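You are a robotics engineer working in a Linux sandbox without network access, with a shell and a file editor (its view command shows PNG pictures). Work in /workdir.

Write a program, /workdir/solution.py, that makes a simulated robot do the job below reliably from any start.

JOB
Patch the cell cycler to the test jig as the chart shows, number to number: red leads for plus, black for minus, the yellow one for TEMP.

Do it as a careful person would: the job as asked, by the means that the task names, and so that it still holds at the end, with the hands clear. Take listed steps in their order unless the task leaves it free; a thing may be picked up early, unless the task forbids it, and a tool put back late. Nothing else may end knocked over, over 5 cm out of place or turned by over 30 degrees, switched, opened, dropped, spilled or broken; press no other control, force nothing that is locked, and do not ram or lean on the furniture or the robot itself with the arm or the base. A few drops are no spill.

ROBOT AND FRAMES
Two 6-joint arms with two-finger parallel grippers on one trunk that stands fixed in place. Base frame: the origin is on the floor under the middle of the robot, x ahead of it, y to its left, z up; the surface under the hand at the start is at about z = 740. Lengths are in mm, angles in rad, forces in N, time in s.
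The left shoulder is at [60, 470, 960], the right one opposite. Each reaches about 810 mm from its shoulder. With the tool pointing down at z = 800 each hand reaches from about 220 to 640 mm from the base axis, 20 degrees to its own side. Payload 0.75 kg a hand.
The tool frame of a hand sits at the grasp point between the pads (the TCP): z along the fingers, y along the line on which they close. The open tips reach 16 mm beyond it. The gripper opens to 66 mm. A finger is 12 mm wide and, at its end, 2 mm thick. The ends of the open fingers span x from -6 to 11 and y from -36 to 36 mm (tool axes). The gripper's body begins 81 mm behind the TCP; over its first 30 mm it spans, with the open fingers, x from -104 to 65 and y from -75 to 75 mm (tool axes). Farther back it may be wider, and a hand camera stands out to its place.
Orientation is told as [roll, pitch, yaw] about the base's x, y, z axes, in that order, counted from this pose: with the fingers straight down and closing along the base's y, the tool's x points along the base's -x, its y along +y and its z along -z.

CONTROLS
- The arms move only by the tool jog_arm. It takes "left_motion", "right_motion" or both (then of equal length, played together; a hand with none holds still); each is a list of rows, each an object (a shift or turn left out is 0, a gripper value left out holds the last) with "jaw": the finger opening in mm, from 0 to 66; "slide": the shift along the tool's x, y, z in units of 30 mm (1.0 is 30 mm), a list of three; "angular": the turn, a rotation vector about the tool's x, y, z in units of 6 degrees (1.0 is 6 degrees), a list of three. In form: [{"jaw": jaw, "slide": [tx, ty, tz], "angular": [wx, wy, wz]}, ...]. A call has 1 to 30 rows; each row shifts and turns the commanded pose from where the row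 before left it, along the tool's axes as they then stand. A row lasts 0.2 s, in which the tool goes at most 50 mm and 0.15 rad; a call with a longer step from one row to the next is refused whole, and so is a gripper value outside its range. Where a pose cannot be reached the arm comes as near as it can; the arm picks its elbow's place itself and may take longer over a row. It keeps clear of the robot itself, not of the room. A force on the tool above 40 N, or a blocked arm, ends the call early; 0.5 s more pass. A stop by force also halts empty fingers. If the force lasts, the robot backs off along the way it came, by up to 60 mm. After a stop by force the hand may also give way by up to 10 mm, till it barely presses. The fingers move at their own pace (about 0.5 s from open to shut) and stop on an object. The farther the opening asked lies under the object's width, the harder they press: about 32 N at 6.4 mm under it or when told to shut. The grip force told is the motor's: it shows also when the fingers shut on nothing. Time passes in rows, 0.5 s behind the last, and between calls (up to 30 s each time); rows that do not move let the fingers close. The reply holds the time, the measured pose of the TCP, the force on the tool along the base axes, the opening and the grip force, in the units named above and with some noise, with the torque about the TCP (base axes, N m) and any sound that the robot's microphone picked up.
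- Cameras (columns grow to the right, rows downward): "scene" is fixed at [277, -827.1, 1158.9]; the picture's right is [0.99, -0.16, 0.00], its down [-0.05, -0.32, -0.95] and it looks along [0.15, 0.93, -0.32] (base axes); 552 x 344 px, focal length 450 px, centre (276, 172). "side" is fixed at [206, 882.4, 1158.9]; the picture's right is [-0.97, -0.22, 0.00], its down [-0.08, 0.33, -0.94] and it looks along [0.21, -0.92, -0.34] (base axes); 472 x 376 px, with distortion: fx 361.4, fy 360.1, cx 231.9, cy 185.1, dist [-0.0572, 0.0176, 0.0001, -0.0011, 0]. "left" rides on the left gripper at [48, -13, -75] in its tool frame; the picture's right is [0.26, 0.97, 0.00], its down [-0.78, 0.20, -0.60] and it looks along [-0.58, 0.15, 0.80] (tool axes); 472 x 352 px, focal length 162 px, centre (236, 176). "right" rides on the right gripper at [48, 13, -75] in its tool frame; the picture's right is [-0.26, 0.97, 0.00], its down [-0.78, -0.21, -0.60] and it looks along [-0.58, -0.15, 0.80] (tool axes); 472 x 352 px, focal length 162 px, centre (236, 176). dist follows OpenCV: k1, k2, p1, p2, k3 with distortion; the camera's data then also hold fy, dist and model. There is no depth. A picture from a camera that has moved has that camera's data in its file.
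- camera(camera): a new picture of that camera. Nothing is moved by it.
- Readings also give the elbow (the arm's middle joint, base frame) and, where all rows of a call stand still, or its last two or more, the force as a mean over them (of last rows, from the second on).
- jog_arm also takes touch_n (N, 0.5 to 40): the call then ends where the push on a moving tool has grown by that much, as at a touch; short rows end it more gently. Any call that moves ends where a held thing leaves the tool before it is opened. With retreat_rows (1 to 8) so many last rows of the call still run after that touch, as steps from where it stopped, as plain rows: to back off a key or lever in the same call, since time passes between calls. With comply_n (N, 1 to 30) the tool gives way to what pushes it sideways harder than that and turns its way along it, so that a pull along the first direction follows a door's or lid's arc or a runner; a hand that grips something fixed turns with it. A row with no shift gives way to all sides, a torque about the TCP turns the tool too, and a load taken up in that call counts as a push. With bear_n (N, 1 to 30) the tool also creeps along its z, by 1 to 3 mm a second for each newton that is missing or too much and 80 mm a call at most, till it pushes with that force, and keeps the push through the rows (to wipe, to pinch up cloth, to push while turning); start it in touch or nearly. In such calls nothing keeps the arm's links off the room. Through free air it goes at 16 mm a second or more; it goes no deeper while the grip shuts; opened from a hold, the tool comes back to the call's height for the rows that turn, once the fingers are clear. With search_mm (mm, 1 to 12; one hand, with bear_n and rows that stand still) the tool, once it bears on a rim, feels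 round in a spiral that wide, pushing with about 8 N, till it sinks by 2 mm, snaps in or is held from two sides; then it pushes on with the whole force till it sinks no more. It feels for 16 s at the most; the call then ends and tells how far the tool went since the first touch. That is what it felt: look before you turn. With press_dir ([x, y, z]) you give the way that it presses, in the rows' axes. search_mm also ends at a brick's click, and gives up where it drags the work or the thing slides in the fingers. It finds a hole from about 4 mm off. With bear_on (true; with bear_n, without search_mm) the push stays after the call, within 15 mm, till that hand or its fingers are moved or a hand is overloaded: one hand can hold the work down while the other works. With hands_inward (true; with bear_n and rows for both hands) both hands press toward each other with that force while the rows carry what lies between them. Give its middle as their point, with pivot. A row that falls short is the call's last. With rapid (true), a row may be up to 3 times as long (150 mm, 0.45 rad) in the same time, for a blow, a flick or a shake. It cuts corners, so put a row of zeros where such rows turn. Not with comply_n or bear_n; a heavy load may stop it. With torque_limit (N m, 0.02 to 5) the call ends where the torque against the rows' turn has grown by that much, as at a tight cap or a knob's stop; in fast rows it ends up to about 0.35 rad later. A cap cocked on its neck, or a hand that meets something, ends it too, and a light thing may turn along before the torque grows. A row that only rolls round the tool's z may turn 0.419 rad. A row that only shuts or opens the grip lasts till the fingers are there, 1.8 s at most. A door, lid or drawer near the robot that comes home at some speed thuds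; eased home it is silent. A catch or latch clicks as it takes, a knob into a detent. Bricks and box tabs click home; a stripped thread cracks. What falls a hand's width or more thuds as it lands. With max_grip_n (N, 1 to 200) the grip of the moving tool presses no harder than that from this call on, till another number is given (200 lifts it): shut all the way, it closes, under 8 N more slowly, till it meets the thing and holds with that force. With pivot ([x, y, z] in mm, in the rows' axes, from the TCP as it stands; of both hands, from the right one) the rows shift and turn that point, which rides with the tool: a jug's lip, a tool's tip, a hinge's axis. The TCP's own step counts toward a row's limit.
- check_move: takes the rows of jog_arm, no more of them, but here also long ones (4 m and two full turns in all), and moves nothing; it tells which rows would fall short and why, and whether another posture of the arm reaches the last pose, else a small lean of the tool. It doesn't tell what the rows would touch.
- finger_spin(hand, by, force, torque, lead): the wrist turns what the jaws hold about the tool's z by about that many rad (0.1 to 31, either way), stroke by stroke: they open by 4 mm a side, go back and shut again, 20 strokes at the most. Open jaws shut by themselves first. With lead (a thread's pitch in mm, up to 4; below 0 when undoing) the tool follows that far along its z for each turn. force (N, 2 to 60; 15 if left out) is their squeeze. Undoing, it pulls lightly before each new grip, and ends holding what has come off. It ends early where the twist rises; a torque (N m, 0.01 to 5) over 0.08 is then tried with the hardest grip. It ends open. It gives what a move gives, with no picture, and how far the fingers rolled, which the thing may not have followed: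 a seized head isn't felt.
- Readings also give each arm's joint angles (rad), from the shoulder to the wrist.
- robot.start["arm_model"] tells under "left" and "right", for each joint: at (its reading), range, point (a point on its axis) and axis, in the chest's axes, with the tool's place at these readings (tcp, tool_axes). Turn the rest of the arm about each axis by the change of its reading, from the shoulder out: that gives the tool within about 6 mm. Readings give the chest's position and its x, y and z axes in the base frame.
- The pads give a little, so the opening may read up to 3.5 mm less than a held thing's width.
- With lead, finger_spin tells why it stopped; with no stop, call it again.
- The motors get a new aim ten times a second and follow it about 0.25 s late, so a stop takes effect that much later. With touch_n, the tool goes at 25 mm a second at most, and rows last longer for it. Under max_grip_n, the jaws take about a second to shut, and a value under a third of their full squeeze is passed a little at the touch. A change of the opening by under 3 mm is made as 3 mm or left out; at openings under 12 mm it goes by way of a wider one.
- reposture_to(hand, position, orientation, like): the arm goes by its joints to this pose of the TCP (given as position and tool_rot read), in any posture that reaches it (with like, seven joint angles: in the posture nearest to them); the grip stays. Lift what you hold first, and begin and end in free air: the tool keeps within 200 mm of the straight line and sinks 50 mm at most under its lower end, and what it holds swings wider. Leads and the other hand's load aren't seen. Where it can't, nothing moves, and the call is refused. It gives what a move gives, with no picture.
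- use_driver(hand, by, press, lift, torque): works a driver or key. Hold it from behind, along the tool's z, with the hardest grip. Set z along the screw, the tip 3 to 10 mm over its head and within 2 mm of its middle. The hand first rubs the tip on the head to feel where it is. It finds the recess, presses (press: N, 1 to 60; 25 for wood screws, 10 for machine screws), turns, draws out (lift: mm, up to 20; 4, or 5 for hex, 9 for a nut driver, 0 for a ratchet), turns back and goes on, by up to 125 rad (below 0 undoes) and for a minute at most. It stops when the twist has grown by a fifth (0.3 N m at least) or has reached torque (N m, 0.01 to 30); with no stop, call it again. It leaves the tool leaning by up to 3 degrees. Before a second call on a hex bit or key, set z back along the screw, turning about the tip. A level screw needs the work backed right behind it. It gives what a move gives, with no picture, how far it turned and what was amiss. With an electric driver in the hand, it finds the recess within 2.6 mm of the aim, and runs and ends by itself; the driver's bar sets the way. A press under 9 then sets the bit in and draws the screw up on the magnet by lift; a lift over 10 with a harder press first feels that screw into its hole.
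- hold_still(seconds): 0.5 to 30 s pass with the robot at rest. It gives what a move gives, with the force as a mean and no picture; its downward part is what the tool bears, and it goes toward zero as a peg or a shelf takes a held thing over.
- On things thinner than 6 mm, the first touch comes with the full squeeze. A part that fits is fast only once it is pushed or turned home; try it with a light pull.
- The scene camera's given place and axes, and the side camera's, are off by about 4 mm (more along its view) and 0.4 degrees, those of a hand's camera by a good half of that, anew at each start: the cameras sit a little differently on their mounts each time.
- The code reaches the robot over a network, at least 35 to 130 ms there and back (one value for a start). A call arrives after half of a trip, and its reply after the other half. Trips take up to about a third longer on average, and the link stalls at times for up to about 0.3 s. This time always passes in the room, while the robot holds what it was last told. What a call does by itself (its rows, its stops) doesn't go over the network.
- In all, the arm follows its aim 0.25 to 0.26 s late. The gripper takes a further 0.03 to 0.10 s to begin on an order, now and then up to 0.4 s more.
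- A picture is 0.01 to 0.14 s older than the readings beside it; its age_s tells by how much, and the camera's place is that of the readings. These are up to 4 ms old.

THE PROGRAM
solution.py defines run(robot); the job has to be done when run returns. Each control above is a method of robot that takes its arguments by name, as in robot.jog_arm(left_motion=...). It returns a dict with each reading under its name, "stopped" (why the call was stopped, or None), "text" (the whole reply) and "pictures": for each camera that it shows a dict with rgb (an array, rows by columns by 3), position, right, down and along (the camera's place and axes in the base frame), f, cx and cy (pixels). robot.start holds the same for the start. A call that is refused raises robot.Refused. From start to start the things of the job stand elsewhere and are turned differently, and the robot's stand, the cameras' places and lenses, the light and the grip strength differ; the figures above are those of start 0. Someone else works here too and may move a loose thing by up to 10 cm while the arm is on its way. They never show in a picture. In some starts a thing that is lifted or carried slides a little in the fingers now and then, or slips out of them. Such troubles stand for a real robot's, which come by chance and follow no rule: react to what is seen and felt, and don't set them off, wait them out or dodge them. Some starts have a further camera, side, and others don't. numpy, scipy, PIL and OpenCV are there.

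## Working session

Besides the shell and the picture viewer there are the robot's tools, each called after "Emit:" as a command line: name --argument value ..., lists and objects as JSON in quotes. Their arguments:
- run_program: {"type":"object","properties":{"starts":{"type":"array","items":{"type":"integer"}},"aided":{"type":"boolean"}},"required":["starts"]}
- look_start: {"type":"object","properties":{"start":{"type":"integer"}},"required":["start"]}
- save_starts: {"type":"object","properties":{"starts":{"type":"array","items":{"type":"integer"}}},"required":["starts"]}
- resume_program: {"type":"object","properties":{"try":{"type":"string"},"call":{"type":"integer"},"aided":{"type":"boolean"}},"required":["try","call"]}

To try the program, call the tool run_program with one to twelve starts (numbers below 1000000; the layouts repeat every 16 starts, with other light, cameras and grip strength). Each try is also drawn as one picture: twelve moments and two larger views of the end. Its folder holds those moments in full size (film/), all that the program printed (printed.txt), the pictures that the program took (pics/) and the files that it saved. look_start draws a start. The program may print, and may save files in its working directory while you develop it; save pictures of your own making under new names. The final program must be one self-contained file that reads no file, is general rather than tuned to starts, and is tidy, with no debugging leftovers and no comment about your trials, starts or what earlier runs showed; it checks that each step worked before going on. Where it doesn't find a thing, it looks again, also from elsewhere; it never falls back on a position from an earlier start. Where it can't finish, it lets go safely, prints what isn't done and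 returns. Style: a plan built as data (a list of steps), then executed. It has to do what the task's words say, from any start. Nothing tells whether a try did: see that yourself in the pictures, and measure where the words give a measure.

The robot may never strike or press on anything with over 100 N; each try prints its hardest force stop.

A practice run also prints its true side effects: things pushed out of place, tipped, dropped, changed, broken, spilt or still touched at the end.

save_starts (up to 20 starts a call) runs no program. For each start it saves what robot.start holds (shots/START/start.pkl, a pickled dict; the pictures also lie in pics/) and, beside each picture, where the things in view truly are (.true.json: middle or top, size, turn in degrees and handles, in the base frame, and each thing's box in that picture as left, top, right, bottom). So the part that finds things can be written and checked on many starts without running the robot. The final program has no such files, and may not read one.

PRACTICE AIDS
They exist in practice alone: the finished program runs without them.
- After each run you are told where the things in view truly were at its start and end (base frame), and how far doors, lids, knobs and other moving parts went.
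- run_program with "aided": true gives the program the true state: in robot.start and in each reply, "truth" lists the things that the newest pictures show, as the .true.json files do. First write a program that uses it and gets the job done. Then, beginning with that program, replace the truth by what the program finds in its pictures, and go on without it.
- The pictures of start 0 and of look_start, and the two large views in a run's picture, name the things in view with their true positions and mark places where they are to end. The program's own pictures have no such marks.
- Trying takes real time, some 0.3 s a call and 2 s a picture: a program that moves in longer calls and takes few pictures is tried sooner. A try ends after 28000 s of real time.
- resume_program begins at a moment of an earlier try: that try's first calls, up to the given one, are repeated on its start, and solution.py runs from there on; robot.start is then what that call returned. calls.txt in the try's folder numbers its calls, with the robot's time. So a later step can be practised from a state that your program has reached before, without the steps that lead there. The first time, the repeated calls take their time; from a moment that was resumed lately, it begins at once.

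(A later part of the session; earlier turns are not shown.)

```bash
cd /workdir && cat src/30_plugs.py; cat dev.py r1.py mk.sh sum.sh show.py wp.py wj.py ed.py
```

```text
# ---------------------------------------------------------------- seeing plugs

PIN_TIP, BODY_FRONT = 26., 12.                   # along a plug, from its middle
PLUG_RADIUS = 5.6
GRIP = -11.                                      # where the fingers hold it
SEEN = .58                                       # least score of a match that counts

# A finger as two convex pieces: tool x, distance outward from the pad, tool z.
FINGER = [np.array(piece, float) for piece in (
    [(8, 0, 16), (-4, 0, 16), (8, 2.5, 16), (-4, 2.5, 16), (19, 5.5, -38), (19, 22, -38),
     (-29, 8, -57), (-29, 28, -57), (12, 8, -60), (12, 28, -60)],
    [(19, 5.5, -38), (19, 24, -38), (26, 6, -47), (26, 28, -47), (27, 7, -56), (27, 30, -56),
     (20, 8, -80), (20, 30, -80), (-29, 8, -57), (-29, 28, -57), (-29, 8, -100), (-29, 30, -100)])]

# Stretches of a plug's outline: along, across, and the outward direction in the same terms.
OUTLINE = np.array(
    [[(s, side * PLUG_RADIUS, 0, side) for s in along]
     for along in ((-15, -12, -8, -4), (1, 4, 7, 10)) for side in (-1, 1)]
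    + [[(s, side * r, 0, side) for s, r in ((-20, 3.4), (-22, 3.), (-24, 2.7), (-27.5, 1.6))] for side in (-1, 1)]
    + [[(BODY_FRONT, side * r, 1, 0) for r in (3., 3.6, 4.2, 4.8)] for side in (-1, 1)]
    + [[(s, side * 1.7, 0, side) for s in (17, 19, 21)] + [(PIN_TIP - .1, side * .5, 1, 0)] for side in (-1, 1)])
PIN = slice(8, 10)

# Body, cable sleeve and pin as convex pieces.
PLUG_PIECES = [np.concatenate([s * X + r * np.roll(RING, 1, 1) for s, r in piece]) for piece in (
    ((-17.1, 5.53), (12.2, 5.53)), ((-25.6, 2.38), (-17.1, 3.9)), ((12.2, 1.63), (24., 1.63), (25.8, .92)))]
SCATTER = np.random.default_rng(0).uniform(-1, 1, (240, 5)) * (np.arange(240) > 0)[:, None]


def ramp(value, low, high):
    return np.clip((value - low) / (high - low), 0, 1)


def colour_maps(rgb):
    """For each lead colour, how much every pixel looks like it (0 to 1)."""
    r, g, b = np.moveaxis(cv2.GaussianBlur(rgb, (0, 0), .6) + 6, -1, 0)
    hue = (g - b) / np.maximum(r - b, 1)
    return {'red': ramp(r / g, 1.15, 1.6) * ramp(r / b, 1.1, 1.4) * ramp(hue, .5, .3),
            'yellow': ramp(g / b, 1.2, 1.55) * ramp(r / g, .8, .95) * ramp(hue, .35, .55),
            'black': (ramp(g / r, 1.75, 1.35) * ramp(r / g, 1.6, 1.25) * ramp(b / r, 1.9, 1.5)
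                      * ramp(g / b, 1.5, 1.25) * ramp(g, 140, 95))}


def finger_mask(picture, camera, opening):
    """Pixels that the hand's own fingers cover."""
    view = View(picture, camera)
    mask = np.zeros(view.rgb.shape[:2], np.uint8)
    for side in (-1, 1):
        for piece in FINGER:
            corners = view.pixel((piece + opening / 2 * Y) * [1, side, 1])
            cv2.fillConvexPoly(mask, cv2.convexHull(np.round(corners).astype(np.int32)), 1)
    return mask > 0


class Plug:
    """A plug's colour, its middle, the direction of its pin and how well it was seen."""

    def __init__(self, colour, centre, axis, score=0.):
        self.colour, self.centre, self.axis, self.score = colour, centre, axis, score

    def at(self, along):
        return self.centre + along * self.axis

    def seen_from(self, p, R):
        return Plug(self.colour, R.T @ (self.centre - p), R.T @ self.axis, self.score)

    @property
    def yaw(self):
        return np.arctan2(self.axis[1], self.axis[0])


class HandView(View):
    """A hand camera's picture, prepared for matching plugs; the fingers are left out."""

    def __init__(self, picture, pose, camera, opening):
        super().__init__(picture, pose)
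        hidden = np.where(finger_mask(picture, camera, opening), np.nan, 0).astype(np.float32)
        self.shade = np.log(cv2.GaussianBlur(self.rgb, (0, 0), .5) + 15) + hidden[..., None]
        self.like = {colour: like + hidden for colour, like in colour_maps(self.rgb).items()}

    def evidence(self, colour, centres, axes, gap):
        """Per pose and point of the outline: how clearly the picture shows that edge (0 to 1)."""
        across = unit(np.cross(axes, centres - self.p))
        lip = np.cross(axes, across) * np.sign(((centres - self.p) * axes).sum(1) + BODY_FRONT)[:, None]
        frame = np.stack([axes, across, lip], 1)
        s, t, ds, dt = OUTLINE.reshape(-1, 4).T
        bulge = np.sqrt(PLUG_RADIUS ** 2 - t * t) * (s == BODY_FRONT)

        def values(image, outward):
            points = centres[:, None] + np.c_[s + outward * ds, t + outward * dt, bulge] @ frame
            return sample(image, self.pixel(points).reshape(-1, *OUTLINE.shape[:2], 2))

        contrast = norm(values(self.shade, gap) - values(self.shade, -gap))
        like = values(self.like[colour], -2.2)
        beyond = np.nan_to_num(values(self.like[colour], 2.6))
        like = like * (1 - .5 * beyond)
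        like[:, PIN] = 1 - .7 * like[:, PIN]
        return like * np.tanh(contrast / .3) * (1 + .2 * contrast)

    def match(self, colour, centres, axes, gap=1.8):
        """How well plugs at these poses fit the picture; about 1 for a clear one."""
        parts = np.nan_to_num(self.evidence(colour, centres, axes, gap), nan=.25).mean(-1)
        return np.exp(np.log(parts + .05).mean(-1)) - .05

    def refine(self, plug, shifts, leans=()):
        """The best fitting pose within the given shifts of the middle and changes of the axis."""
        shifts, leans = np.array(shifts), np.reshape(leans, (-1, 3))
        centre, axis = plug.centre, plug.axis
        for scale, gap in ((1, 1.8), (.6, 1.5), (.35, 1.1), (.2, .8), (.1, .7)):
            centres = centre + scale * SCATTER[:, :len(shifts)] @ shifts
            axes = unit(axis + scale * SCATTER[:, 5 - len(leans):] @ leans)
            best = np.argsort(-self.match(plug.colour, centres, axes, gap))[:5]
            centre, axis = centres[best].mean(0), unit(axes[best].mean(0))
        return Plug(plug.colour, centre, axis, self.match(plug.colour, centre[None], axis[None])[0])

    def silhouette(self, centre, frame):
        """A plug's outline, a point to each pixel of its length: plug-frame points and picture normals."""
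        points, normals, body = [], [], None
        for piece in PLUG_PIECES:
            uv = self.pixel(centre + piece @ frame).astype(np.float32)
            hull = cv2.convexHull(uv, returnPoints=False).ravel()
            piece, uv = piece[np.r_[hull, hull[0]]], uv[np.r_[hull, hull[0]]]
            sides = np.diff(uv, axis=0)
            length = np.r_[0, np.cumsum(norm(sides))]
            for u in np.interp(np.arange(length[-1] - .1), length, np.arange(len(uv))):
                k = int(u)
                if body is None or cv2.pointPolygonTest(body, (uv[k] + (u - k) * sides[k]).tolist(), True) < -1.5:
                    points.append(piece[k] + (u - k) * (piece[k + 1] - piece[k]))
                    normals.append(unit(sides[k])[::-1] * [1, -1])
            body = uv if body is None else body
        return np.array(points), np.array(normals)

    def edges(self, uv, normal, reach):
        """The strongest change of colour along each normal, and how far to trust it (0 to 1)."""
        steps = np.arange(-reach - 1.5, reach + 1.51, .25)
        values = sample(self.rgb, uv[:, None] + steps[:, None] * normal[:, None])
        change, steps = np.nan_to_num(norm(values[:, 4:] - values[:, :-4])), steps[2:-2]
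        near = change * (abs(steps) <= reach)
        peak, top = steps[near.argmax(1)], near.max(1)
        weight = np.maximum(change - .5 * top[:, None], 0) * (abs(steps - peak[:, None]) < 1.1)
        return uv + np.c_[weight @ steps / (weight.sum(1) + 1e-9)] * normal, ramp(top, 12, 60) * (abs(peak) < reach)

    def measure(self, plug, spread):
        """Fit a near plug's outline to the picture's edges; `spread` is the doubt of its distance and tilt."""
        side = unit(np.cross(plug.centre - self.p, plug.axis))
        start = np.array([plug.axis, side, np.cross(plug.axis, side)])
        x, prior = np.zeros(6), np.diag(np.array([3, 1.5, *spread, .04, .15]) ** -2.)

        def pose(x):
            frame = turn([0, x[3], x[4]]) @ start
            return plug.at(GRIP) + x[:3] @ start - GRIP * frame[0], frame

        def outline(x):
            centre, frame = pose(x)
            return self.pixel(centre + points @ frame) + x[5] * normal

        for reach in (3, 2, 1.5, 1.5):
            points, normal = self.silhouette(*pose(x))
            found, trust = self.edges(outline(x), normal, reach)
            trust *= (points[:, 0] < -17) | (points[:, 0] > 12)  # the fingers shade the body's sides
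            r, *nudged = (((outline(x + dx) - found) * normal).sum(1) / .35 for dx in 1e-4 * np.eye(7, 6, -1))
            x = x + robust_step(r, (nudged - r).T / 1e-4, prior, x, (8, 4, 2, 1.5, 1.5), trust ** 2)[0]
        centre, frame = pose(x)
        return Plug(plug.colour, centre, frame[0], plug.score)

    def lying_plugs(self, colour, level, inside):
        """Plugs of one colour on a level surface, at places for which inside() holds."""
        size = self.focal[0] / max(self.p[2] - level, 60)
        solid = cv2.blur(np.nan_to_num(self.like[colour]), (int(6 * size) | 1,) * 2) > .6
        stride = max(1, int(2.4 * size))
        seeds = np.argwhere(solid[::stride, ::stride])[:, ::-1] * stride
        seeds = self.on_level(seeds[self.ray(seeds)[:, 2] < -.55], level + PLUG_RADIUS)
        seeds = seeds[inside(seeds)]
        around = sample(self.shade, self.pixel(seeds[:, None] + 10 * RING))
        apart = np.nan_to_num(norm(around - sample(self.shade, self.pixel(seeds))[:, None]), nan=1) > .2
        along = np.nan_to_num(sample(self.like[colour], self.pixel(seeds[:, None] + 9 * RING))) > .4
        seed, way = np.nonzero(np.roll(apart, 8, 1) & np.roll(apart, -8, 1) & along & np.roll(along, 16, 1))
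        centres, axes, plugs = seeds[seed], RING[way], []
        score = self.match(colour, centres, axes) if len(seed) else np.zeros(1)
        while score.max() > .45:
            k = score.argmax()
            ways = [self.refine(Plug(colour, centres[k] + shift * axes[k], way * axes[k]),
                                [2.5 * X, 2.5 * Y], .12 * np.cross(Z, axes[k])) for way, shift in ((1, 0), (-1, -8))]
            plugs.append(max(ways, key=lambda plug: plug.score + .3 * self.shine(plug)))
            offset = centres - centres[k]
            score[(abs(offset @ axes[k]) < 28) & (norm(np.cross(offset, axes[k])) < 8)] = 0
        return [plug for plug in plugs if plug.score > SEEN]

    def shine(self, plug):
        """How much whiter the pin is than the body."""
        pin, body = (sample(self.shade, self.pixel(plug.at(np.c_[along]))).min(1).mean()
                     for along in ([16, 19, 22], [-9, -3, 3]))
        return np.nan_to_num(pin - body)

    def blobs(self, colour, distance):
        """How much each pixel lies in a patch of this colour that is about as wide as a plug."""
        size = self.focal[0] / distance
        solid = cv2.blur(np.nan_to_num(self.like[colour]), (int(10 * size) | 1,) * 2)
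        return solid - .8 * cv2.morphologyEx(solid, cv2.MORPH_OPEN, np.ones((int(24 * size) | 1,) * 2))

    def follow(self, plug, reach, lean=.06):
        """A free plug's pose in this picture, when it is known within a few millimetres."""
        ahead = unit(plug.centre - self.p)
        side = unit(np.cross(plug.axis, ahead))
        centres = plug.centre + np.mgrid[-reach:reach + 1, -reach:reach + 1].reshape(2, -1).T @ [side, plug.axis]
        best = centres[self.match(plug.colour, centres, np.tile(plug.axis, (len(centres), 1))).argmax()]
        return self.refine(Plug(plug.colour, best, plug.axis), [6 * ahead, 1.2 * side, 1.5 * plug.axis], lean * side)


def hanging_plug(views, colour, near):
    """The plug that hangs near a place, from two pictures taken well apart."""
    blobs = [view.blobs(colour, view.depth(near)) for view in views]

    def cover(points):
        return np.prod([np.nan_to_num(sample(b, view.pixel(points))) for b, view in zip(blobs, views)], 0)

    seeds = near + np.mgrid[-60:61:2., -60:61:2., -40:61:3.].reshape(3, -1).T
    seeds = seeds[np.argsort(-cover(seeds))[:900]]
    leans = np.mgrid[-1:1.01:.125, -1:1.01:.125].reshape(2, -1).T
    axes = np.array([turn([*lean, 0]) @ -Z for lean in leans if norm(lean) <= 1])
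    seeds, axes = np.repeat(seeds, len(axes), 0), np.tile(axes, (len(seeds), 1))
    best = np.argsort(-cover(seeds) - cover(seeds - 11 * axes) - cover(seeds + 11 * axes))[:6000]
    centres, axes = (seeds + 4 * axes)[best], axes[best]
    best = np.prod([view.match(colour, centres, axes) for view in views], 0).argmax()
    plugs = [view.follow(Plug(colour, centres[best], axes[best]), 4, .15) for view in views]
    rays = [unit(plug.centre - view.p) for plug, view in zip(plugs, views)]
    axis = unit(np.cross(*(np.cross(ray, plug.axis) for ray, plug in zip(rays, plugs))))
    across = [np.eye(3) - np.outer(ray, ray) for ray in rays]
    centre = np.linalg.solve(sum(across), sum(A @ view.p for A, view in zip(across, views)))
    return Plug(colour, centre, -axis * np.sign(axis[2]), min(plug.score for plug in plugs))


import pickle,time,traceback,zlib
np.set_printoptions(precision=1,suppress=True,linewidth=200)
LOG=[];T0=time.time()
def wrap_(cls,name,after):
    f=getattr(cls,name)
    def g(s,*a,**k):
        r=f(s,*a,**k);after(s,r,*a,**k);return r
    setattr(cls,name,g)
def _look(s,v,*a,**k):
    if traceback.extract_stack()[-3].name in('seat','enter') and TRUTH:print('  T%d'%len(LOG),*['%d,%d,%d t%d y%d'%(*t[1],t[3] or 0,t[2] or 0) for t in truth(s.pose[0],25)],end='')
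    v.tag=len(LOG);v.found=[]
    LOG.append(('cam',dict(pic=v.picture,hand=s.hand,q=s.q,state=s.world.state.copy(),width=s.opening,where=traceback.extract_stack()[-3].name,found=v.found,held=s.plug and vars(s.plug).copy(),call=CALLS[0],truth=list(TRUTH))))
wrap_(Arm,'look',_look)
def _fol(v,p,near,*a):
    v.found.append(vars(p).copy())
    if len(a)<2:print('  follow',v.tag,p.centre,p.centre-near.centre,(p.axis*57)[:2],round(p.score,2))
wrap_(HandView,'follow',_fol)
_hp=hanging_plug
def hanging_plug(views,c,near):
    t=time.process_time();p=_hp(views,c,near);print('  hang',views[0].tag,p.centre,(p.axis*57)[:2],round(p.score,2),truth(p.centre,80),round(time.process_time()-t,1));return p
def _lying(v,P,*a):
    v.found+=[vars(p).copy() for p in P];print('  lying',v.tag,[(p.centre.round().astype(int).tolist(),round(np.degrees(p.yaw)),round(float(p.score),2)) for p in P])
wrap_(HandView,'lying_plugs',_lying)
def _h(p):return p and (np.array([p.centre@HELD_AXIS,p.centre[1],p.centre@HELD_DEPTH,p.axis[1]*57,p.axis@HELD_DEPTH*57]),round(float(p.score),2))
wrap_(Job,'grip',lambda s,r,arm,*a,**k:print('  grip',arm.hand,_h(arm.plug),arm.opening))
wrap_(Job,'check_grip',lambda s,r,arm,*a,**k:print('  check',len(LOG)-1,arm.hand,_h(arm.plug),arm.opening))
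JOINTS=[]
wrap_(Arm,'read',lambda s,r,reply:hasattr(s,'aim') and JOINTS.append((s.hand,CALLS[0],s.q,s.aim,s.force,s.torque,[f.name for f in traceback.extract_stack()[-7:-2]])))
CALLS=[0];TRUTH=[];CP={}
class Spy:
    def __init__(s,r):s.r=r;s.start=r.start;s.Refused=r.Refused;LOG.append(('start',r.start))
    def __getattr__(s,n):
        def f(**k):
            try:o=getattr(s.r,n)(**k)
            except s.r.Refused as e:
                print('  REFUSED',n,str(e)[:200]);raise
            CALLS[0]+=1
            if o.get('truth') and n=='camera':TRUTH[:]=o['truth'] if isinstance(o['truth'],list) else [o['truth']]
            if n=='camera' and 'heard' in o['text']:print('  NOTE camera',o['text'])
            if n!='camera':
                LOG.append((n,{a:b for a,b in o.items() if a not in('pictures','truth','text')}))
                x=[l for l in o['text'].split('\n') if not l.startswith(('the left tool went','the right tool went','stops so far','stopped in row','left_','right_','chest','time_s','left joints','right joints'))]
                if (x and x!=['heard: snap']) or (o['stopped'] and 'sank' not in o['stopped']):print('  NOTE',CALLS[0],n,o['stopped'],x)
            return o
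        return f
def snap(robot,cams=('scene','side')):
    for k in cams:
        if k in robot.start['pictures']:LOG.append(('fixed',dict(pic=robot.camera(camera=k)['pictures'][k],name=k)))
def truth(near,r=60):
    return [(t['name'][0],t['centre'],t.get('yaw'),t.get('tilt')) for t in TRUTH if 'plug' in t.get('name','') and norm(np.array(t['centre'])-near)<r]
def _plain(x):
    if isinstance(x,Plug):return ('PLUG',dict(vars(x)))
    if isinstance(x,Arm):return ('ARM',x.hand)
    if isinstance(x,dict):return {_plain(k):_plain(v) for k,v in x.items()}
    if isinstance(x,list):return [_plain(v) for v in x]
    return x
def _rich(x,j):
    if isinstance(x,tuple) and len(x)==2 and isinstance(x[0],str):
        if x[0]=='PLUG':
            p=Plug(None,None,None);vars(p).update(x[1]);return p
        if x[0]=='ARM':return j.arms[x[1]]
    if isinstance(x,dict):return {_rich(k,j):_rich(v,j) for k,v in x.items()}
    if isinstance(x,list):return [_rich(v,j) for v in x]
    return x
def _parts(j):return dict(job=j,world=j.world,**j.arms)
def checkpoint(j):
    CP[CALLS[0]]=pickle.dumps({n:{k:_plain(v) for k,v in vars(o).items() if k not in('robot','world','arms','chain','other','view')} for n,o in _parts(j).items()})
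def begin(robot):
    robot=Spy(robot)
    if 'RESUME' not in globals():return robot,Job(robot)
    start,cp,CALLS[0]=pickle.loads(zlib.decompress(RESUME))
    robot.start=start;LOG[0]=('start',start);j=Job(robot)
    for n,d in pickle.loads(cp).items():vars(_parts(j)[n]).update({k:_rich(v,j) for k,v in d.items()})
    return robot,j
def finish():
    pickle.dump(JOINTS,open('joints.pkl','wb'));pickle.dump(CP,open('cp.pkl','wb'))
    print('real s',round(time.time()-T0));pickle.dump(LOG,open('log.pkl','wb'));print('\n'*3000)
def run(robot):
  robot,j=begin(robot)
  try:
    j.survey();fails=0
    for name in '1+ 2+ 3+ 4+ TEMP 4- 3- 2- 1-'.split():
      while True:
        try:
          for st in (j.take_lead,j.take_other_end,j.regrip,j.carry,j.plug_in,j.let_go):
            print('==',name,st.__name__,CALLS[0]);checkpoint(j);st(name)
          break
        except Mishap as e:
          print('MISHAP',name,CALLS[0],len(LOG),e);snap(robot);[a.look() for a in j.arms.values()];fails+=1
          if fails>3:raise
          checkpoint(j);j.recover(name)
      a=j.arms['left'];a.travel([470,70,930],picking(-.25));a.jaw(66);a.look();j.park(a)
  except Exception:
    print(traceback.format_exc()[-900:]);snap(robot);[a.look() for a in j.arms.values()]
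  finish()
# mk.sh script [run call]
cd /workdir; cat src/[1-5]*.py > lib.py; cat src/*.py dev.py $1 > solution.py
[ -n "$2" ] && python - $2 $3 <<'F'
import sys,pickle,glob,zlib,numpy as np
r=glob.glob('runs/'+sys.argv[1]+'*')[0];s=pickle.load(open(r+'/log.pkl','rb'))[0][1];s.pop('truth',None)
for p in s['pictures'].values():p['rgb']=np.zeros((2,2,3),np.uint8)
c=int(sys.argv[2]);open('solution.py','a').write('\nRESUME=%r\n'%zlib.compress(pickle.dumps((s,pickle.load(open(r+'/cp.pkl','rb'))[c],c))))
F
python -c "import solution"
cd /workdir; date; n=${1:-$(ls runs | tail -1 | cut -c1-3)}
for r in runs/$n*; do echo "## $r leads $(grep -c '^==.*let_go' $r/printed.txt) wipes $(grep -c ' wipe ' $r/printed.txt) pushes $(grep -c ' push ' $r/printed.txt)"; grep -E 'MISHAP|NOTE|REFUSED|Error|real s|ot done' $r/printed.txt | sed 's/; the commanded pose is now the measured one//; s/approached as far as the arm can//' | cut -c1-170 | head -${2:-14}; done
from dbg import *
# show.py run cols scale idx... (c suffix: crop round the fingers)
run=glob.glob('runs/'+sys.argv[1]+'*')[0];L=pickle.load(open(run+'/log.pkl','rb'));W=World(L[0][1]);ims=[]
if len(sys.argv)==2:
    print(' '.join('%d:%s'%(i,(o['hand'][0]+'.'+o['where'][:9]) if t=='cam' else o['name']) for i,(t,o) in enumerate(L) if t in('cam','fixed')));sys.exit()
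s=float(sys.argv[3]);sel=[]
for a in sys.argv[4:]:
    c=a.endswith('!');a=a.rstrip('!')
    if a.lstrip('-').isdigit():
        a=int(a);sel.append(([i for i,(t,o) in enumerate(L) if t in('cam','fixed')][a] if a<0 else a,c))
    else:sel+=[(i,c) for i,(t,o) in enumerate(L) if t in('cam','fixed') and a in (o.get('where'),o.get('name'))]
for i,c in sel:
    t,o=L[i]
    if t=='cam':
        W.state=o['state'];v=View(o['pic'],W.camera(o['hand'],o['q']));P=[Plug(**p) for p in o['found']]
        if o['held']:
            p,R=W.tool(o['hand'],o['q']);h=o['held'];P.append(Plug(h['colour'],p+R@h['centre'],R@h['axis'],h['score']))
    else:v=View(o['pic']);P=[]
    v.W=W if t=='cam' else None
    if c:
        im=draw(v,P,s*3);im=im[int(80*3*s):int(197*3*s),int(157*3*s):int(314*3*s)].copy();cv2.putText(im,str(i),(3,12),0,.45,(0,255,255))
    else:im=draw(v,P,s,str(i))
    ims.append(im)
mont(ims,'v/m.png',int(sys.argv[2]),1)
import sys,glob,re
for r in sorted(glob.glob('runs/'+sys.argv[1]+'*')):
    print('#',r);name=''
    for l in open(r+'/printed.txt'):
        if l.startswith('=='):name=l.split()[1]
        if ' wipe ' in l:
            v=[[float(x) for x in m.split()] for m in re.findall(r'\[([^\]]*)\]',l)]
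            ok='->' in l;t=v[:-2] if ok else v
            print(name,l.split('wipe ')[1][0],' '.join('%.0f,%.0f,%.0f'%(a[0],a[1],10*a[2]) for a in t),('=> %s'%v[-2]+''.join(re.findall(r' t\d+',l))) if ok else 'FAIL')
from dbg import *
np.set_printoptions(formatter={'float':lambda x:'%4.0f'%x})
r=glob.glob('runs/'+sys.argv[1]+'*')[0];Jn=pickle.load(open(r+'/joints.pkl','rb'));L=pickle.load(open(r+'/log.pkl','rb'));W=World(L[0][1])
h={'l':'left','r':'right'}[sys.argv[2]];R=[x for x in Jn if x[0]==h and int(sys.argv[3])<=x[1]<=int(sys.argv[4])];q0=None
for a,b in zip(R,R[1:]):
    if (a[3]==b[3]).all():continue
    p,Rm=W.chain[h].pose(b[2]);tip=p+Rm@(HELD_CENTRE+26*HELD_AXIS)
    if q0 is None:q0,t0=b[2],tip;u=unit((p-W.chain[h].shoulder)*[1,1,0]);F=np.array([u,np.cross(Z,u),Z])
    print(b[1],b[6][-3][:5],'q',1e3*(b[2]-q0),'lag',1e3*(b[2]-b[3]),'tip',10*F@(tip-t0),'F',F@b[4])
def sub(f,a,b,n=1):
    s=open(f).read();assert s.count(a)>=1,(f,a);assert n==0 or s.count(a)==n,(f,a,s.count(a));open(f,'w').write(s.replace(a,b))
def cut(f,a,z,b):
    s=open(f).read();i=s.index(a);j=s.index(z,i+1) if z else len(s);open(f,'w').write(s[:i]+b+s[j:])
G,Wd,P,A,J='src/10_geom.py','src/20_world.py','src/30_plugs.py','src/40_arms.py','src/50_job.py'
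```

```bash
cd /workdir && ls runs | tail -8; for r in runs/029*; do echo "# $r"; grep -B12 'did not go home' $r/printed.txt | grep -E 'push|MISHAP|check|wipe' | sed -E 's/wipe (left|right) .*->/wipe \1 ->/' | cut -c1-210; done
```

```text
028_start6
028_start7
029_start0
029_start1
029_start2
029_start4
029_start6
029_start7
# runs/029_start0
  check 633 left (array([8. , 0. , 1.2, 0.3, 0.4]), 0.75) 10.4
  check 634 right (array([11.9,  0. ,  6.8, -0.5, -1. ]), 0.87) 10.1
  check 636 left (array([ 8. , -0. ,  0.8,  0.3,  0.3]), 0.78) 10.4
  wipe left [-3.4 -0.7 -0. ] [ 1.2  5.4 -0.1] [-1.5 -0.4 -0.7] [-0.7  0.4 -1.2] [-0.1 -0.4 -1. ] [ 3.3  0.7 -0.9] [ 3.3 -0.3 -1.2] [ 5.6 -0.3 -1.6]
  check 648 left (array([ 8.1,  0.1,  2. , -0.4, -9.3]), 0.64) 10.4
  wipe left -> [ 6.9 -0.1 -4.2] [-7.6  3.5 10.6]
  check 664 right (array([12. , -0.1,  7.3, -0.4, -2.7]), 0.75) 10.4
  wipe right -> [ 0.6 -0.2 -5.1] [3.9 1.4 9. ]
  T677  push right 0 [ -1.4  -0.2 -13.9] [-0.4 -0.6 20.4] True
MISHAP 2- 679 680 the plug did not go home in 2- of the cycler
# runs/029_start1
  check 399 left (array([10.2,  0.3,  9.1, -0.1, -0. ]), 0.82) 10.2
  check 400 right (array([ 8.9, -0.2,  2. , -0.1, -0.7]), 0.69) 9.9
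  check 402 left (array([10.1,  0.1,  8.6, -0.4, -0.6]), 0.83) 10.2
  wipe left [ 0.3 -1.6 -0.8] [ 1.1 -0.6 -1.4] [ 2.5 -1.4 -1.4] [ 3.4 -0.6 -1.4] [ 3.8 -1.  -1.5] [ 6.3 -0.6 -2. ] [ 6.5 -1.  -1.5] [ 8.4 -0.5 -2.2]
  check 414 left (array([  9.8,   0.1,   7.9,   0.5, -10.1]), 0.78) 10.2
  wipe left -> [14.3  0.3 -8. ] [-2.8  3.1 12. ]
  check 442 right (array([ 8.9, -0.2,  1.8, -0. , -0.9]), 0.7) 9.9
  wipe right -> [ 2.1  0.1 -4.5] [0.9 1.3 6.4]
  T456 517,-137,799 t3 y-36  push right 0 [-0.9 -0.3 -8.7] [ 1.8  0.2 19.5] False
  T459 517,-137,794 t2 y-36  push right 0 [ -0.9  -0.2 -13.9] [-2.4 -2.7 19.9] True
MISHAP 4- 461 462 the plug did not go home in 4- of the cycler
# runs/029_start2
  check 717 left (array([ 6.4,  0.1,  3.4, -0.4, -0.3]), 0.74) 10.2
  check 718 right (array([8.3, 0.2, 6. , 0.1, 0. ]), 0.71) 10.2
  check 720 left (array([ 6.3,  0. ,  2.8, -0.5, -0.5]), 0.75) 10.2
  wipe left [-6.  -5.5 -0.1] [-1.9  0.4 -0.6] [-3.7 -6.1 -0.2] [ 0.   1.  -0.8] [-0.6 -1.3 -1.1] [ 1.  -0.6 -1.1] [ 1.  -1.  -1.3] [ 4.  -0.8 -1.2]
  check 732 left (array([ 6.2,  0.4,  3.7,  0.3, -2.2]), 0.7) 10.2
  wipe left -> [ 2.2  0.4 -8.7] [0.5 0.2 5.7]
  check 746 right (array([8.2, 0.2, 5.4, 0.5, 0. ]), 0.75) 10.2
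  wipe right [-1.   0.8 -0.5] [-0.2  0.3 -0.5] [ 0.2  0.4 -0.6] [ 2.   0.4 -0.8] [ 2.8  0.6 -0.8] [ 3.8  0.5 -0.9] [ 4.2  0.6 -1. ] [ 5.6  0.6 -1.4]
  check 758 right (array([ 7.1,  0.1,  3.9,  0.2, -8. ]), 0.62) 10.2
  wipe right -> [11.8  0.  -7. ] [-0.2 -0.9 11.1]
MISHAP 1- 783 784 the plug did not go home in 1- of the jig
# runs/029_start4
  check 587 left (array([ 6.3, -0. ,  3. ,  1.1, -1.8]), 0.74) 10.3
  check 588 right (array([ 9.7,  0.3,  6.2, -0.3,  0. ]), 0.7) 10.3
  check 590 left (array([ 6.4, -0. ,  3. ,  1.1, -2.9]), 0.7) 10.3
  wipe left -> [11.4  0.  -6. ] [-5.7  6.2 11. ]
  check 604 right (array([10.3, -0.1,  8.7,  0.1, -0.1]), 0.76) 10.3
  wipe right [-5.8  6.3  1.3] [-0.8 -2.6  0.2] [-4.6  7.   0.2] [ 0.7 -2.   0.2] [ 0.4  1.1 -0.5] [ 2.7  0.  -0.3] [ 2.7  0.4 -0.6] [ 4.3  0.6 -0.6]
  check 616 right (array([10.2, -0.1,  8.5, -0.1, -3.9]), 0.7) 10.3
  wipe right -> [ 0.9 -0.1 -3.8] [-0.1 -1.4  5.6]
  T630  push right 0 [ -2.2  -0.2 -13.6] [ 7.   6.3 13. ] True
MISHAP 2- 632 633 the plug did not go home in 2- of the cycler
# runs/029_start6
# runs/029_start7
  check 54 left (array([ 8.5,  0.1,  8.1, -0.5, -0.5]), 0.85) 10.2
  check 55 right (array([ 8.7, -0.1,  1.2, -0. ,  0.1]), 0.87) 9.9
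  check 57 left (array([ 8.5, -0. ,  7.7, -0.6, -1. ]), 0.8) 10.2
  wipe left -> [ 0.3 -0.3 -4.6] [ 3.3 -2.   7. ]
  check 65 right (array([ 8.7, -0.1,  1.1, -0. ,  0.1]), 0.86) 9.9
  wipe right -> [-1.1 -0.2 -7.2] [ 1.1 -0.4  7.4]
  T74 596,5,794 t1 y-31  push right 0 [  0.7  -0.4 -11.4] [-0.8 -0.4 19.5] False
  T78 597,5,794 t0 y-30  push right 0 [  0.3  -0.5 -15.4] [-1.4  0.4 23.2] False
  T82 597,6,794 t2 y-29  push right 2.5 [  1.9  -0.4 -17.6] [-5.6 -6.6 23.4] False
MISHAP 1+ 83 84 the plug did not go home in 1+ of the jig
```

```bash
cd /workdir && python wp.py 029 | cut -c1-190
```

```text
# runs/029_start0
1+ l -3,-3,-1 -0,1,-6 -1,-1,-20 => [-0.8, -0.6, -7.1]
1+ r -3,1,3 -0,-1,-9 -0,-0,-22 => [-0.4, -0.3, -7.8]
2+ l -4,-3,2 1,3,1 -0,-2,-3 1,0,-10 1,-0,-12 2,-1,-9 2,-1,-7 3,-1,-9 FAIL
2+ l -5,-4,2 -1,4,-1 -2,-1,1 0,1,-9 -0,-0,-8 1,0,-20 => [0.7, -0.2, -4.4]
2+ r -3,5,2 0,-2,-0 -1,0,-15 => [0.3, -0.1, -4.7]
3+ l -4,-5,-1 -1,2,-4 -0,-2,-4 1,1,-6 1,-1,-21 => [1.3, -0.4, -5.7]
3+ r -1,0,-3 1,-0,-16 => [-0.7, -0.2, -7.8]
4+ l -3,-2,3 -0,1,-4 -1,-1,-17 => [0.4, -0.5, -4.4]
4+ r -0,2,2 1,-0,-19 => [0.8, 0.2, -8.4]
TEMP l -2,-4,6 -0,0,-13 -0,-0,-17 -0,0,-25 => [0.7, 0.0, -6.8]
TEMP r -2,4,2 0,-1,-12 1,0,-17 1,0,-19 2,-0,-32 6,1,-44 6,1,-42 8,1,-47 FAIL
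TEMP l -3,-4,-2 0,1,-10 -0,-0,-13 1,0,-23 => [1.3, -0.1, -4.5]
TEMP r -2,1,4 0,-0,-19 => [0.3, 0.3, -7.9]
4- l -3,-3,1 0,1,-12 0,-0,-26 => [0.4, 0.1, -7.1]
4- r -3,4,1 1,-1,-8 1,0,-12 2,-0,-26 => [1.1, -0.0, -7.3]
3- l -3,-2,-9 -2,-1,-17 => [-2.1, -1.0, -4.7]
3- r -4,3,3 -0,-3,2 -1,1,2 1,-1,-4 0,0,-16 => [-0.1, 0.2, -4.2]
2- l -3,-1,-0 1,5,-1 -2,-0,-7 -1,0,-12 -0,-0,-10 3,1,-9 3,-0,-12 6,-0,-16 FAIL
2- l -4,-0,-4 -1,4,-5 -0,-1,-4 2,2,-9 1,-1,-9 3,2,-16 4,-0,-30 4,0,-39 => [6.9, -0.1, -4.2]
2- r -3,2,0 -1,1,3 -0,-0,-9 1,0,-33 => [0.6, -0.2, -5.1]
2- l -2,-3,5 0,1,-1 -0,-0,-3 1,0,-15 => [1.3, 0.5, -3.7]
2- r -4,5,-2 0,-2,-4 -2,4,0 1,-2,-10 2,-0,-19 => [2.5, -0.2, -4.5]
# runs/029_start1
1+ l -2,-4,0 -1,-1,-16 -2,-0,-31 => [-1.5, -0.6, -7.6]
1+ r -5,4,3 -2,-2,3 -2,-0,-1 0,-1,-11 => [0.6, -0.5, -4.4]
2+ l -3,-2,-6 -2,-1,-24 => [-1.5, -0.5, -6.2]
2+ r -3,2,2 -0,-2,1 -0,0,-2 1,-0,-13 => [1.2, -0.0, -4.4]
3+ l -2,-4,3 -0,-3,1 -0,-0,-22 => [0.2, -0.3, -7.4]
3+ r -4,1,2 -2,1,3 -2,-0,3 1,-1,-1 1,1,-7 => [0.1, 0.1, -4.3]
4+ l -2,-4,1 0,-0,-21 => [0.7, 0.0, -4.6]
4+ r -3,2,2 -0,-1,-2 -1,0,-7 0,-1,-12 1,0,-21 => [0.6, -0.0, -4.2]
TEMP l -1,-3,3 -0,-2,1 1,-0,-20 => [1.2, 0.0, -7.2]
TEMP r -4,2,3 -1,-1,-0 -1,1,-4 -0,-0,-15 => [-0.2, 0.1, -3.7]
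4- l 0,-2,-8 1,-1,-14 2,-1,-14 3,-1,-14 4,-1,-15 6,-1,-20 6,-1,-15 8,-0,-22 FAIL
4- l -2,-3,-4 2,1,-14 2,-0,-23 5,0,-39 6,0,-41 8,0,-48 8,-0,-50 10,0,-60 12,0,-58 13,1,-70 => [14.3, 0.3, -8.0]
4- r -4,1,-1 -3,1,2 -2,2,1 1,-2,-4 0,1,-5 2,-1,-10 2,0,-21 => [2.1, 0.1, -4.5]
4- l -2,-1,-0 -1,1,-6 -0,-1,-10 0,0,-21 => [0.2, 0.3, -7.0]
4- r -2,2,5 1,-2,-5 0,-0,-13 1,-0,-19 1,-0,-38 6,-0,-45 => [5.5, -0.2, -4.6]
3- l -3,-2,0 -0,1,-4 -0,-1,-10 1,-0,-20 => [1.0, -0.2, -4.4]
3- r -2,1,-6 -1,0,-17 => [-0.9, -0.1, -6.9]
2- l -3,-1,-1 -2,0,-13 -1,-1,-21 -1,-0,-29 1,-1,-44 => [0.1, 0.0, -8.0]
2- r -3,2,4 0,-2,-0 -0,1,-11 => [-0.0, 0.0, -4.3]
1- l -3,-2,-2 -2,0,-16 => [-2.0, -0.4, -4.0]
1- r -2,1,1 -0,-1,-8 -0,0,-18 => [-0.3, -0.1, -7.4]
# runs/029_start2
1+ l -3,-5,4 0,2,-3 -0,-1,-7 1,0,-19 => [0.9, -0.1, -4.1]
1+ r -4,2,1 -2,0,3 -2,3,3 0,-1,-9 => [-0.6, -0.7, -5.4]
2+ l -2,-4,4 0,1,-9 0,-0,-19 => [0.2, -0.3, -7.1]
2+ r -4,2,2 -0,-2,-6 -0,0,-13 0,-0,-22 => [0.1, -0.2, -4.4]
3+ l -3,-5,3 0,1,-3 0,-1,-4 1,0,-15 => [1.3, -0.1, -4.6]
3+ r -2,1,3 -0,-1,-4 -0,0,-17 => [0.0, 0.2, -6.8]
4+ l -4,-4,2 0,1,-3 -1,-5,1 3,3,1 -1,-8,3 4,1,1 2,-6,3 7,4,-3 FAIL
4+ l -6,-4,2 -2,1,3 -4,-6,2 0,2,-0 0,-0,-3 2,1,-12 => [0.9, 0.5, -4.0]
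4+ r -1,1,-4 0,-0,-17 => [-0.8, 0.1, -7.8]
TEMP l -5,-5,3 -1,2,2 -3,-6,2 2,2,1 1,-1,-10 => [0.8, -0.1, -3.9]
TEMP r -0,2,3 1,-1,-15 => [1.0, 0.0, -7.1]
4- l -6,-4,-1 -2,1,-3 -2,-4,-1 1,1,-11 1,-0,-15 => [1.5, 0.2, -4.4]
4- r -1,4,-0 1,3,-4 2,0,-21 => [2.0, 0.2, -7.9]
3- l -6,-7,2 -2,1,-0 -4,-6,1 0,2,-3 -2,-6,-0 2,1,-14 => [0.8, -0.1, -3.7]
3- r -0,3,-3 2,1,-3 2,2,-5 5,-1,-1 4,3,0 7,-1,-4 7,0,-1 7,1,-2 FAIL
3- r -2,3,1 0,-1,-14 => [0.3, -0.3, -7.6]
2- l -6,-6,1 -2,-0,1 -3,-5,-1 1,1,-6 1,-0,-12 => [-0.2, 0.1, -4.0]
2- r -0,1,-6 1,-0,-28 => [1.3, -0.2, -8.1]
1- l -6,-6,-1 -2,0,-6 -4,-6,-2 0,1,-8 -1,-1,-11 1,-1,-11 1,-1,-13 4,-1,-12 FAIL
1- l -7,-5,1 -4,2,-1 -5,-5,1 -2,0,0 -3,-6,3 1,2,1 -2,-5,2 2,1,-6 2,-0,-6 4,1,-14 => [2.2, 0.4, -8.7]
1- r -1,1,-5 -0,0,-5 0,0,-6 2,0,-8 3,1,-8 4,0,-9 4,1,-10 6,1,-14 FAIL
1- r -2,1,4 -0,0,-13 -0,1,-22 3,0,-36 4,0,-35 7,-0,-49 8,0,-46 9,-0,-53 11,0,-65 => [11.8, 0.0, -7.0]
# runs/029_start4
1+ l -3,-4,3 0,1,-5 0,-0,-5 1,0,-16 => [0.7, -0.1, -6.9]
1+ r -4,3,4 -0,-1,-1 -1,1,-3 0,-0,-13 => [0.6, -0.2, -3.9]
2+ l -3,-3,1 -0,1,-9 -0,-0,-17 0,-0,-24 => [-0.0, -0.3, -6.9]
2+ r -4,2,4 -1,-2,2 -1,0,1 0,-1,-4 0,1,-3 2,-1,-12 => [1.1, -0.4, -4.3]
3+ l -4,-3,1 -0,2,0 -1,-1,0 0,1,-5 1,-0,-17 => [0.4, -0.0, -7.1]
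3+ r -4,3,3 -1,-2,0 -1,1,-3 0,-1,-12 => [0.3, -0.2, -3.5]
4+ l -2,-1,-5 -1,0,-11 -0,-1,-21 => [-0.1, -0.6, -4.4]
4+ r -3,2,2 0,-1,-7 -0,-0,-8 1,-1,-14 1,-0,-24 => [0.7, -0.0, -7.2]
TEMP l -3,-4,1 0,1,-5 0,-0,-11 1,0,-18 => [0.7, -0.0, -7.1]
TEMP r -4,2,1 -1,-2,1 -1,1,-0 0,-1,-13 => [-0.7, -0.3, -6.9]
4- l -1,-1,-0 1,0,-16 => [0.4, -0.1, -7.3]
4- r -5,1,0 -2,-2,0 -3,1,1 -0,-2,-8 -0,0,-14 => [-1.2, -0.4, -4.4]
3- l -1,-4,3 2,0,-11 2,-0,-13 4,-0,-13 4,-0,-14 4,-0,-17 5,-0,-18 6,-0,-21 FAIL
3- l -2,-5,3 0,-0,1 1,0,-3 2,1,-10 2,0,-16 => [3.5, -0.3, -3.6]
3- r -4,2,2 -1,-2,0 -2,4,2 1,-1,-8 1,1,-8 2,-0,-17 => [1.0, -0.3, -3.9]
2- l -0,-3,4 2,1,-12 2,-0,-19 4,0,-29 7,-0,-41 9,-0,-48 => [11.4, 0.0, -6.0]
2- r -6,6,13 -1,-3,2 -5,7,2 1,-2,2 0,1,-5 3,0,-3 3,0,-6 4,1,-6 FAIL
2- r -6,4,2 -2,-3,5 -4,3,4 -0,-2,3 -3,4,4 1,-2,-4 1,0,-9 => [0.9, -0.1, -3.8]
2- l -4,-4,4 1,3,4 -0,-1,5 2,2,-4 2,-0,-14 => [1.2, 0.5, -6.3]
2- r -3,3,3 -0,-1,-6 -0,0,-13 1,0,-17 1,0,-29 2,0,-41 2,0,-43 4,0,-46 FAIL
2- r -3,1,2 -1,-2,4 -2,2,3 2,-2,-4 1,-1,-6 2,-2,-8 2,-1,-18 4,-0,-33 4,-0,-35 5,-0,-37 => [5.7, -0.4, -3.9]
1- l -3,-3,2 -0,0,-9 -0,-1,-17 1,-1,-17 2,-1,-18 4,-1,-24 5,-1,-22 6,-1,-25 FAIL
1- l -5,-4,0 -0,3,3 -2,-4,3 2,0,-1 0,-3,-6 2,-1,-7 2,-3,-12 => [2.9, -2.7, -3.1]
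1- r -2,0,2 -0,-1,1 -0,1,-5 0,0,-12 => [-0.3, -0.1, -4.4]
# runs/029_start6
1+ l -3,-4,1 -0,1,-11 -1,-0,-13 -0,-0,-23 => [-0.2, -0.3, -4.4]
1+ r -3,1,-4 -2,-0,-18 => [-1.9, -0.1, -6.9]
2+ l -3,-4,1 -0,1,-6 -0,-1,-12 1,0,-22 => [-0.0, -0.1, -7.2]
2+ r -3,2,-0 -0,-2,-5 0,-0,-13 1,-0,-19 => [0.4, -0.5, -7.0]
3+ l -3,-2,-1 -1,1,-10 -0,-0,-15 -0,-0,-30 => [-0.1, -0.2, -7.7]
3+ r -2,2,-3 -1,1,-1 1,1,-7 2,-1,-16 => [0.8, -0.1, -7.2]
4+ l -4,-3,1 -0,1,-2 -0,0,-5 1,1,-13 => [0.3, 0.6, -4.2]
4+ r -2,3,3 -0,-1,-1 -0,0,-2 2,-0,-18 => [1.4, -0.2, -7.0]
TEMP l -4,-2,2 -1,-0,-1 -0,-0,-8 1,0,-22 => [0.8, 0.2, -6.6]
TEMP r -4,4,1 -0,-1,-6 -1,1,-9 0,0,-21 => [-1.5, 0.1, -7.1]
4- l -3,-1,1 -2,-1,-1 -2,-2,-0 1,2,-3 0,-1,-11 => [-0.7, -0.1, -4.6]
4- r -4,3,5 -2,1,4 -1,2,-2 0,0,-19 => [0.2, 0.5, -4.3]
3- l -4,-1,-0 -3,-1,-2 -2,-2,-0 0,0,-21 => [-0.3, -0.4, -4.7]
3- r -4,2,-1 -2,2,-1 -2,3,0 0,2,0 1,0,-9 => [-0.4, -0.1, -6.6]
2- l -4,-2,0 -1,0,-9 -1,-1,-16 0,-0,-21 -0,-1,-26 => [-0.8, -0.3, -7.3]
2- r -4,2,1 -2,2,-2 -2,1,2 1,0,-2 1,0,-7 2,-0,-10 2,0,-23 => [3.4, 0.0, -4.8]
1- l -3,-1,-1 0,1,-5 0,-0,-11 1,-0,-22 => [-0.1, 0.4, -7.4]
1- r -4,3,2 -1,0,1 -1,0,-1 0,-0,-15 => [-0.0, -0.0, -6.8]
# runs/029_start7
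1+ l -3,-3,-0 0,1,-7 0,-1,-7 1,-0,-20 => [0.3, -0.3, -4.6]
1+ r -2,0,-3 -1,-0,-16 => [-1.1, -0.2, -7.2]
1+ l -3,-4,2 0,1,-4 0,-1,-8 1,0,-20 => [1.4, -0.4, -4.7]
1+ r -3,3,5 -1,-1,-6 -0,0,-17 => [-0.5, -0.2, -7.5]
2+ l -2,-2,-7 0,-0,-13 0,-0,-13 1,-0,-14 2,-0,-16 4,-0,-18 4,-1,-17 5,-0,-17 FAIL
2+ l -4,-3,-1 -0,2,-2 0,-1,-3 1,1,-14 => [1.6, -0.1, -4.1]
2+ r -3,2,6 1,-1,-2 -0,1,-9 2,0,-12 2,0,-12 2,0,-15 3,0,-17 4,1,-19 FAIL
2+ r -4,3,5 -2,0,7 -2,3,6 0,-2,-0 0,0,-3 2,-0,-10 => [1.8, -0.2, -4.1]
3+ l -2,-1,-3 0,1,-8 -0,-0,-19 => [0.5, -0.4, -4.6]
3+ r -3,3,4 0,-1,-2 -0,0,-8 1,-0,-15 => [1.5, -0.2, -4.6]
4+ l -2,-1,-5 1,1,-6 1,-0,-7 2,0,-10 3,-1,-3 5,1,-4 5,-0,-3 8,5,-3 FAIL
4+ l -4,-3,-1 -0,2,-1 -1,-1,-4 1,1,-10 0,0,-21 => [0.7, -0.3, -4.0]
4+ r -5,3,0 -1,-4,1 -3,3,1 0,-2,-1 -1,5,-6 4,-4,-3 2,1,-6 4,-2,-6 FAIL
4+ r -6,2,5 -2,-3,7 -4,2,7 -1,-2,7 -2,1,4 -0,-0,-3 -1,0,-29 => [-0.7, -0.0, -3.8]
TEMP l -3,-2,2 -0,2,-3 -0,-0,-8 1,1,-17 => [0.7, 0.1, -4.4]
TEMP r -4,1,5 -1,-3,4 -3,2,3 1,-3,2 -1,0,-1 2,-0,-3 2,2,-16 => [-0.7, 0.8, -6.1]
4- l -3,-3,1 0,2,-3 -0,0,-3 1,1,-11 2,0,-17 => [1.6, 0.0, -3.9]
4- r -5,2,-3 -2,-3,-4 -3,5,1 -0,-2,-5 -1,1,-11 0,0,-21 => [-0.1, -0.1, -4.2]
3- l -3,-3,2 2,3,0 -0,-4,-1 2,1,-2 2,-4,1 5,4,-0 4,-1,2 8,3,0 FAIL
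3- l -5,-4,3 -0,3,3 -2,-1,1 0,1,-7 1,-0,-26 => [0.4, 0.1, -6.7]
3- r -7,4,1 -3,-3,-1 -4,2,0 0,-3,1 -2,4,0 1,-2,-2 0,1,-7 3,-0,-13 => [0.5, -0.4, -4.5]
2- l -2,-3,5 1,2,-0 1,-1,-9 => [0.9, 0.1, -3.9]
2- r -6,2,3 -3,-2,3 -4,2,2 -1,-3,2 -1,0,-5 0,-0,-8 => [-3.3, -0.2, -6.3]
1- l -2,-4,8 2,4,3 -1,-5,1 4,3,2 2,-5,4 6,2,1 4,-3,0 8,4,3 FAIL
1- l -3,-4,2 1,3,4 -2,-3,-1 1,0,-1 1,-3,1 4,4,2 2,-4,-2 6,4,-4 4,-4,1 9,4,-1 6,-5,-1 FAIL
1- l -6,-5,5 -1,3,1 -3,-5,2 1,4,-1 -1,-4,-2 3,4,-1 1,-3,-4 6,5,-3 3,-3,-6 7,4,-8 5,-5,-1 10,4,-4 7,-4,-5 11,5,-6 FAIL
1- l -3,-6,2 1,2,-6 0,-4,1 3,1,-8 2,-1,-5 6,3,-3 4,-2,-3 8,2,-3 FAIL
1- l -4,-6,2 0,3,2 -1,-3,1 1,2,-4 1,-3,0 4,1,-4 3,-2,-5 6,1,-3 4,-6,-2 9,4,-4 5,-5,-5 FAIL
1- l -6,-5,2 -2,1,1 -4,-6,3 0,2,-0 -2,-5,-0 2,2,-2 -0,-7,-0 3,1,-2 2,-6,-3 5,1,-1 4,-6,-5 7,1,-6 7,-4,-4 11,2,-6 FAIL
```

```bash
cd /workdir && sed -n '/^== 1+ plug_in/,/^== 1+ take_lead/p' runs/029_start7/printed.txt | grep -v wipe | head -16 | cut -c1-200; echo ----; for r in runs/029_start0 runs/029_start2 runs/029_start4 runs/029_start7; do echo "# $r"; grep -B7 -E 'MISHAP.*(missed|shifted|sight|where)' $r/printed.txt | grep -v wipe | cut -c1-200; done
```

```text
== 1+ plug_in 56
  check 57 left (array([ 8.5, -0. ,  7.7, -0.6, -1. ]), 0.8) 10.2
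  check 65 right (array([ 8.7, -0.1,  1.1, -0. ,  0.1]), 0.86) 9.9
  T74 596,5,794 t1 y-31  push right 0 [  0.7  -0.4 -11.4] [-0.8 -0.4 19.5] False
  T78 597,5,794 t0 y-30  push right 0 [  0.3  -0.5 -15.4] [-1.4  0.4 23.2] False
  T82 597,6,794 t2 y-29  push right 2.5 [  1.9  -0.4 -17.6] [-5.6 -6.6 23.4] False
MISHAP 1+ 83 84 the plug did not go home in 1+ of the jig
  pull 12 [-0.4 -0.4 -5.8] [ 0.3 -1.3 -5.3]
  pull 17 [ 5.6 -2.6 13.2] [ 0.3 -0.7 -3. ]
  pull 12 [  1.5   0.3 -18.3] [ 3.7  4.9 -3.7]
  pull 17 [  1.8   0.9 -17.5] [  4.5   5.1 -12.9]
  NOTE 92 jog_arm stopped in row 2 (right hand): the arm was blocked; the commanded pose is now the measured one []
  pull 21 [  2.8   0.8 -15.2] [4.5 3.5 1.3]
  pull 24 [  2.9   1.7 -14.7] [  3.9   7.1 -12.4]
  NOTE 96 jog_arm stopped in row 2 (right hand): the arm was blocked; the commanded pose is now the measured one ['heard: pop']
  pull 27 [ 7.6  4.9 -4.8] [4.9 5.6 0.1]
----
# runs/029_start0
  check 346 left (array([ 9.6,  0. ,  8.1,  0.2, -0. ]), 0.85) 10.4
  check 347 right (array([ 6.7,  0. ,  0.7, -0.1, -0. ]), 0.79) 9.9
== TEMP plug_in 348
  check 349 left (array([ 9.5, -0.1,  7.3,  0.4, -0. ]), 0.86) 10.4
  check 357 right (array([ 6.7,  0. ,  0.8, -0.2, -0. ]), 0.78) 9.9
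MISHAP TEMP 377 378 a plug has shifted in the fingers
--
  grip right (array([11.2,  0. ,  9.3,  0. ,  0.1]), 1.02) 10.4
  rose -0.05433740745502291
== 2- take_other_end 595
  hang 599 [353.7   9.9 939. ] [ 6. -7.] 0.84 [] 0.2
  follow 603 [355.7   9.9 938.9] [ 2.   0.  -0.1] [ 5.9 -3.2] 1.24
  follow 605 [359.6   9.6 938.5] [ 3.9 -0.3 -0.4] [ 6.  -4.7] 1.24
  follow 607 [359.7   9.5 939.1] [ 0.1 -0.1  0.7] [ 6.  -4.6] 1.24
MISHAP 2- 609 610 the fingers missed the plug
--
  T752  push left 0 [ -0.2   1.3 -13.9] [ 3.9 -2.4 16.5] True
== 2- let_go 753
== 1- take_lead 762
  lying 766 []
  lying 772 [([390, -228, 746], -21, 0.89), ([378, -259, 746], -21, 0.93)]
  merit [(-228, 1.13), (-259, 0.63)]
  lying 774 []
MISHAP 1- 774 775 the plug is not where it was seen
# runs/029_start2
  follow 425 [349.6   9.4 941. ] [2.4 0.5 0.4] [-0.7  0.4] 1.25
  follow 427 [348.9   9.  940.9] [-0.7 -0.4 -0. ] [-0.6 -0. ] 1.29
  follow 429 [349.    9.2 941. ] [0.1 0.2 0. ] [-0.7  0.6] 1.24
  grip right (array([5. , 0. , 4.5, 0. , 0.7]), 1.24) 10.0
== 4- regrip 430
== 4- carry 430
  check 434 left (array([10.8,  0.3,  9.4, -0.4, -0.3]), 0.83) 10.2
MISHAP 4- 435 436 a plug has shifted in the fingers
--
  pull 17 [11.9 -2.8 16.8] [ 0.1 -0.2 -1. ]
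== 1- take_lead 791
== 1- take_other_end 791
== 1- regrip 791
  hang 797 [370.4  14.  949.7] [27.  7.] 0.43 [] 0.2
  hang 801 [310.2  21.6 917.1] [ 8.  39.3] 0.43 [] 0.3
  hang 805 [397.  15. 944.] [ 5.4 10.4] 0.5 [] 0.3
MISHAP 1- 807 808 the hanging plug is not in sight
== 1- take_lead 815
== 1- take_other_end 815
  hang 818 [381.7  13.3 945.8] [26.2 10.3] 0.46 [] 0.3
  hang 822 [309.2  20.1 917.7] [ 5.  41.8] 0.43 [] 0.2
  hang 826 [397.8  15.2 943.5] [ 5.7 10.6] 0.47 [] 0.2
MISHAP 1- 828 829 the hanging plug is not in sight
# runs/029_start4
== 2- take_lead 646
== 2- take_other_end 646
== 2- regrip 646
  hang 652 [364.4   7.7 938.5] [ 2.1 -9.7] 0.73 [] 0.3
  follow 656 [363.8   6.8 940.9] [-0.6 -0.9  2.4] [ 2.1 -9.5] 1.19
  follow 658 [367.1   6.1 941.5] [ 3.3 -0.7  0.6] [  2.2 -11.7] 1.25
  follow 660 [366.9   6.2 942. ] [-0.2  0.1  0.5] [  2.2 -12.1] 1.29
MISHAP 2- 662 663 the fingers missed the plug
# runs/029_start7
  lying 694 [([406, -47, 746], -2, 1.01)]
  down -7 [395.7 -49.5 754.6] [-2.8  2.1  6.4]
  grip left (array([10. ,  0. ,  9. , -0. ,  0.4]), 1.01) 10.3
  rose 0.7012074712716867
== 2- take_other_end 703
  hang 707 [362.2   7.6 943.9] [-45.3  -0.2] 0.59 [] 0.2
  follow 711 [371.   16.6 947.7] [8.8 9.  3.9] [-45.1  -2. ] 0.23
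MISHAP 2- 711 712 the hanging plug is not where it was seen
```

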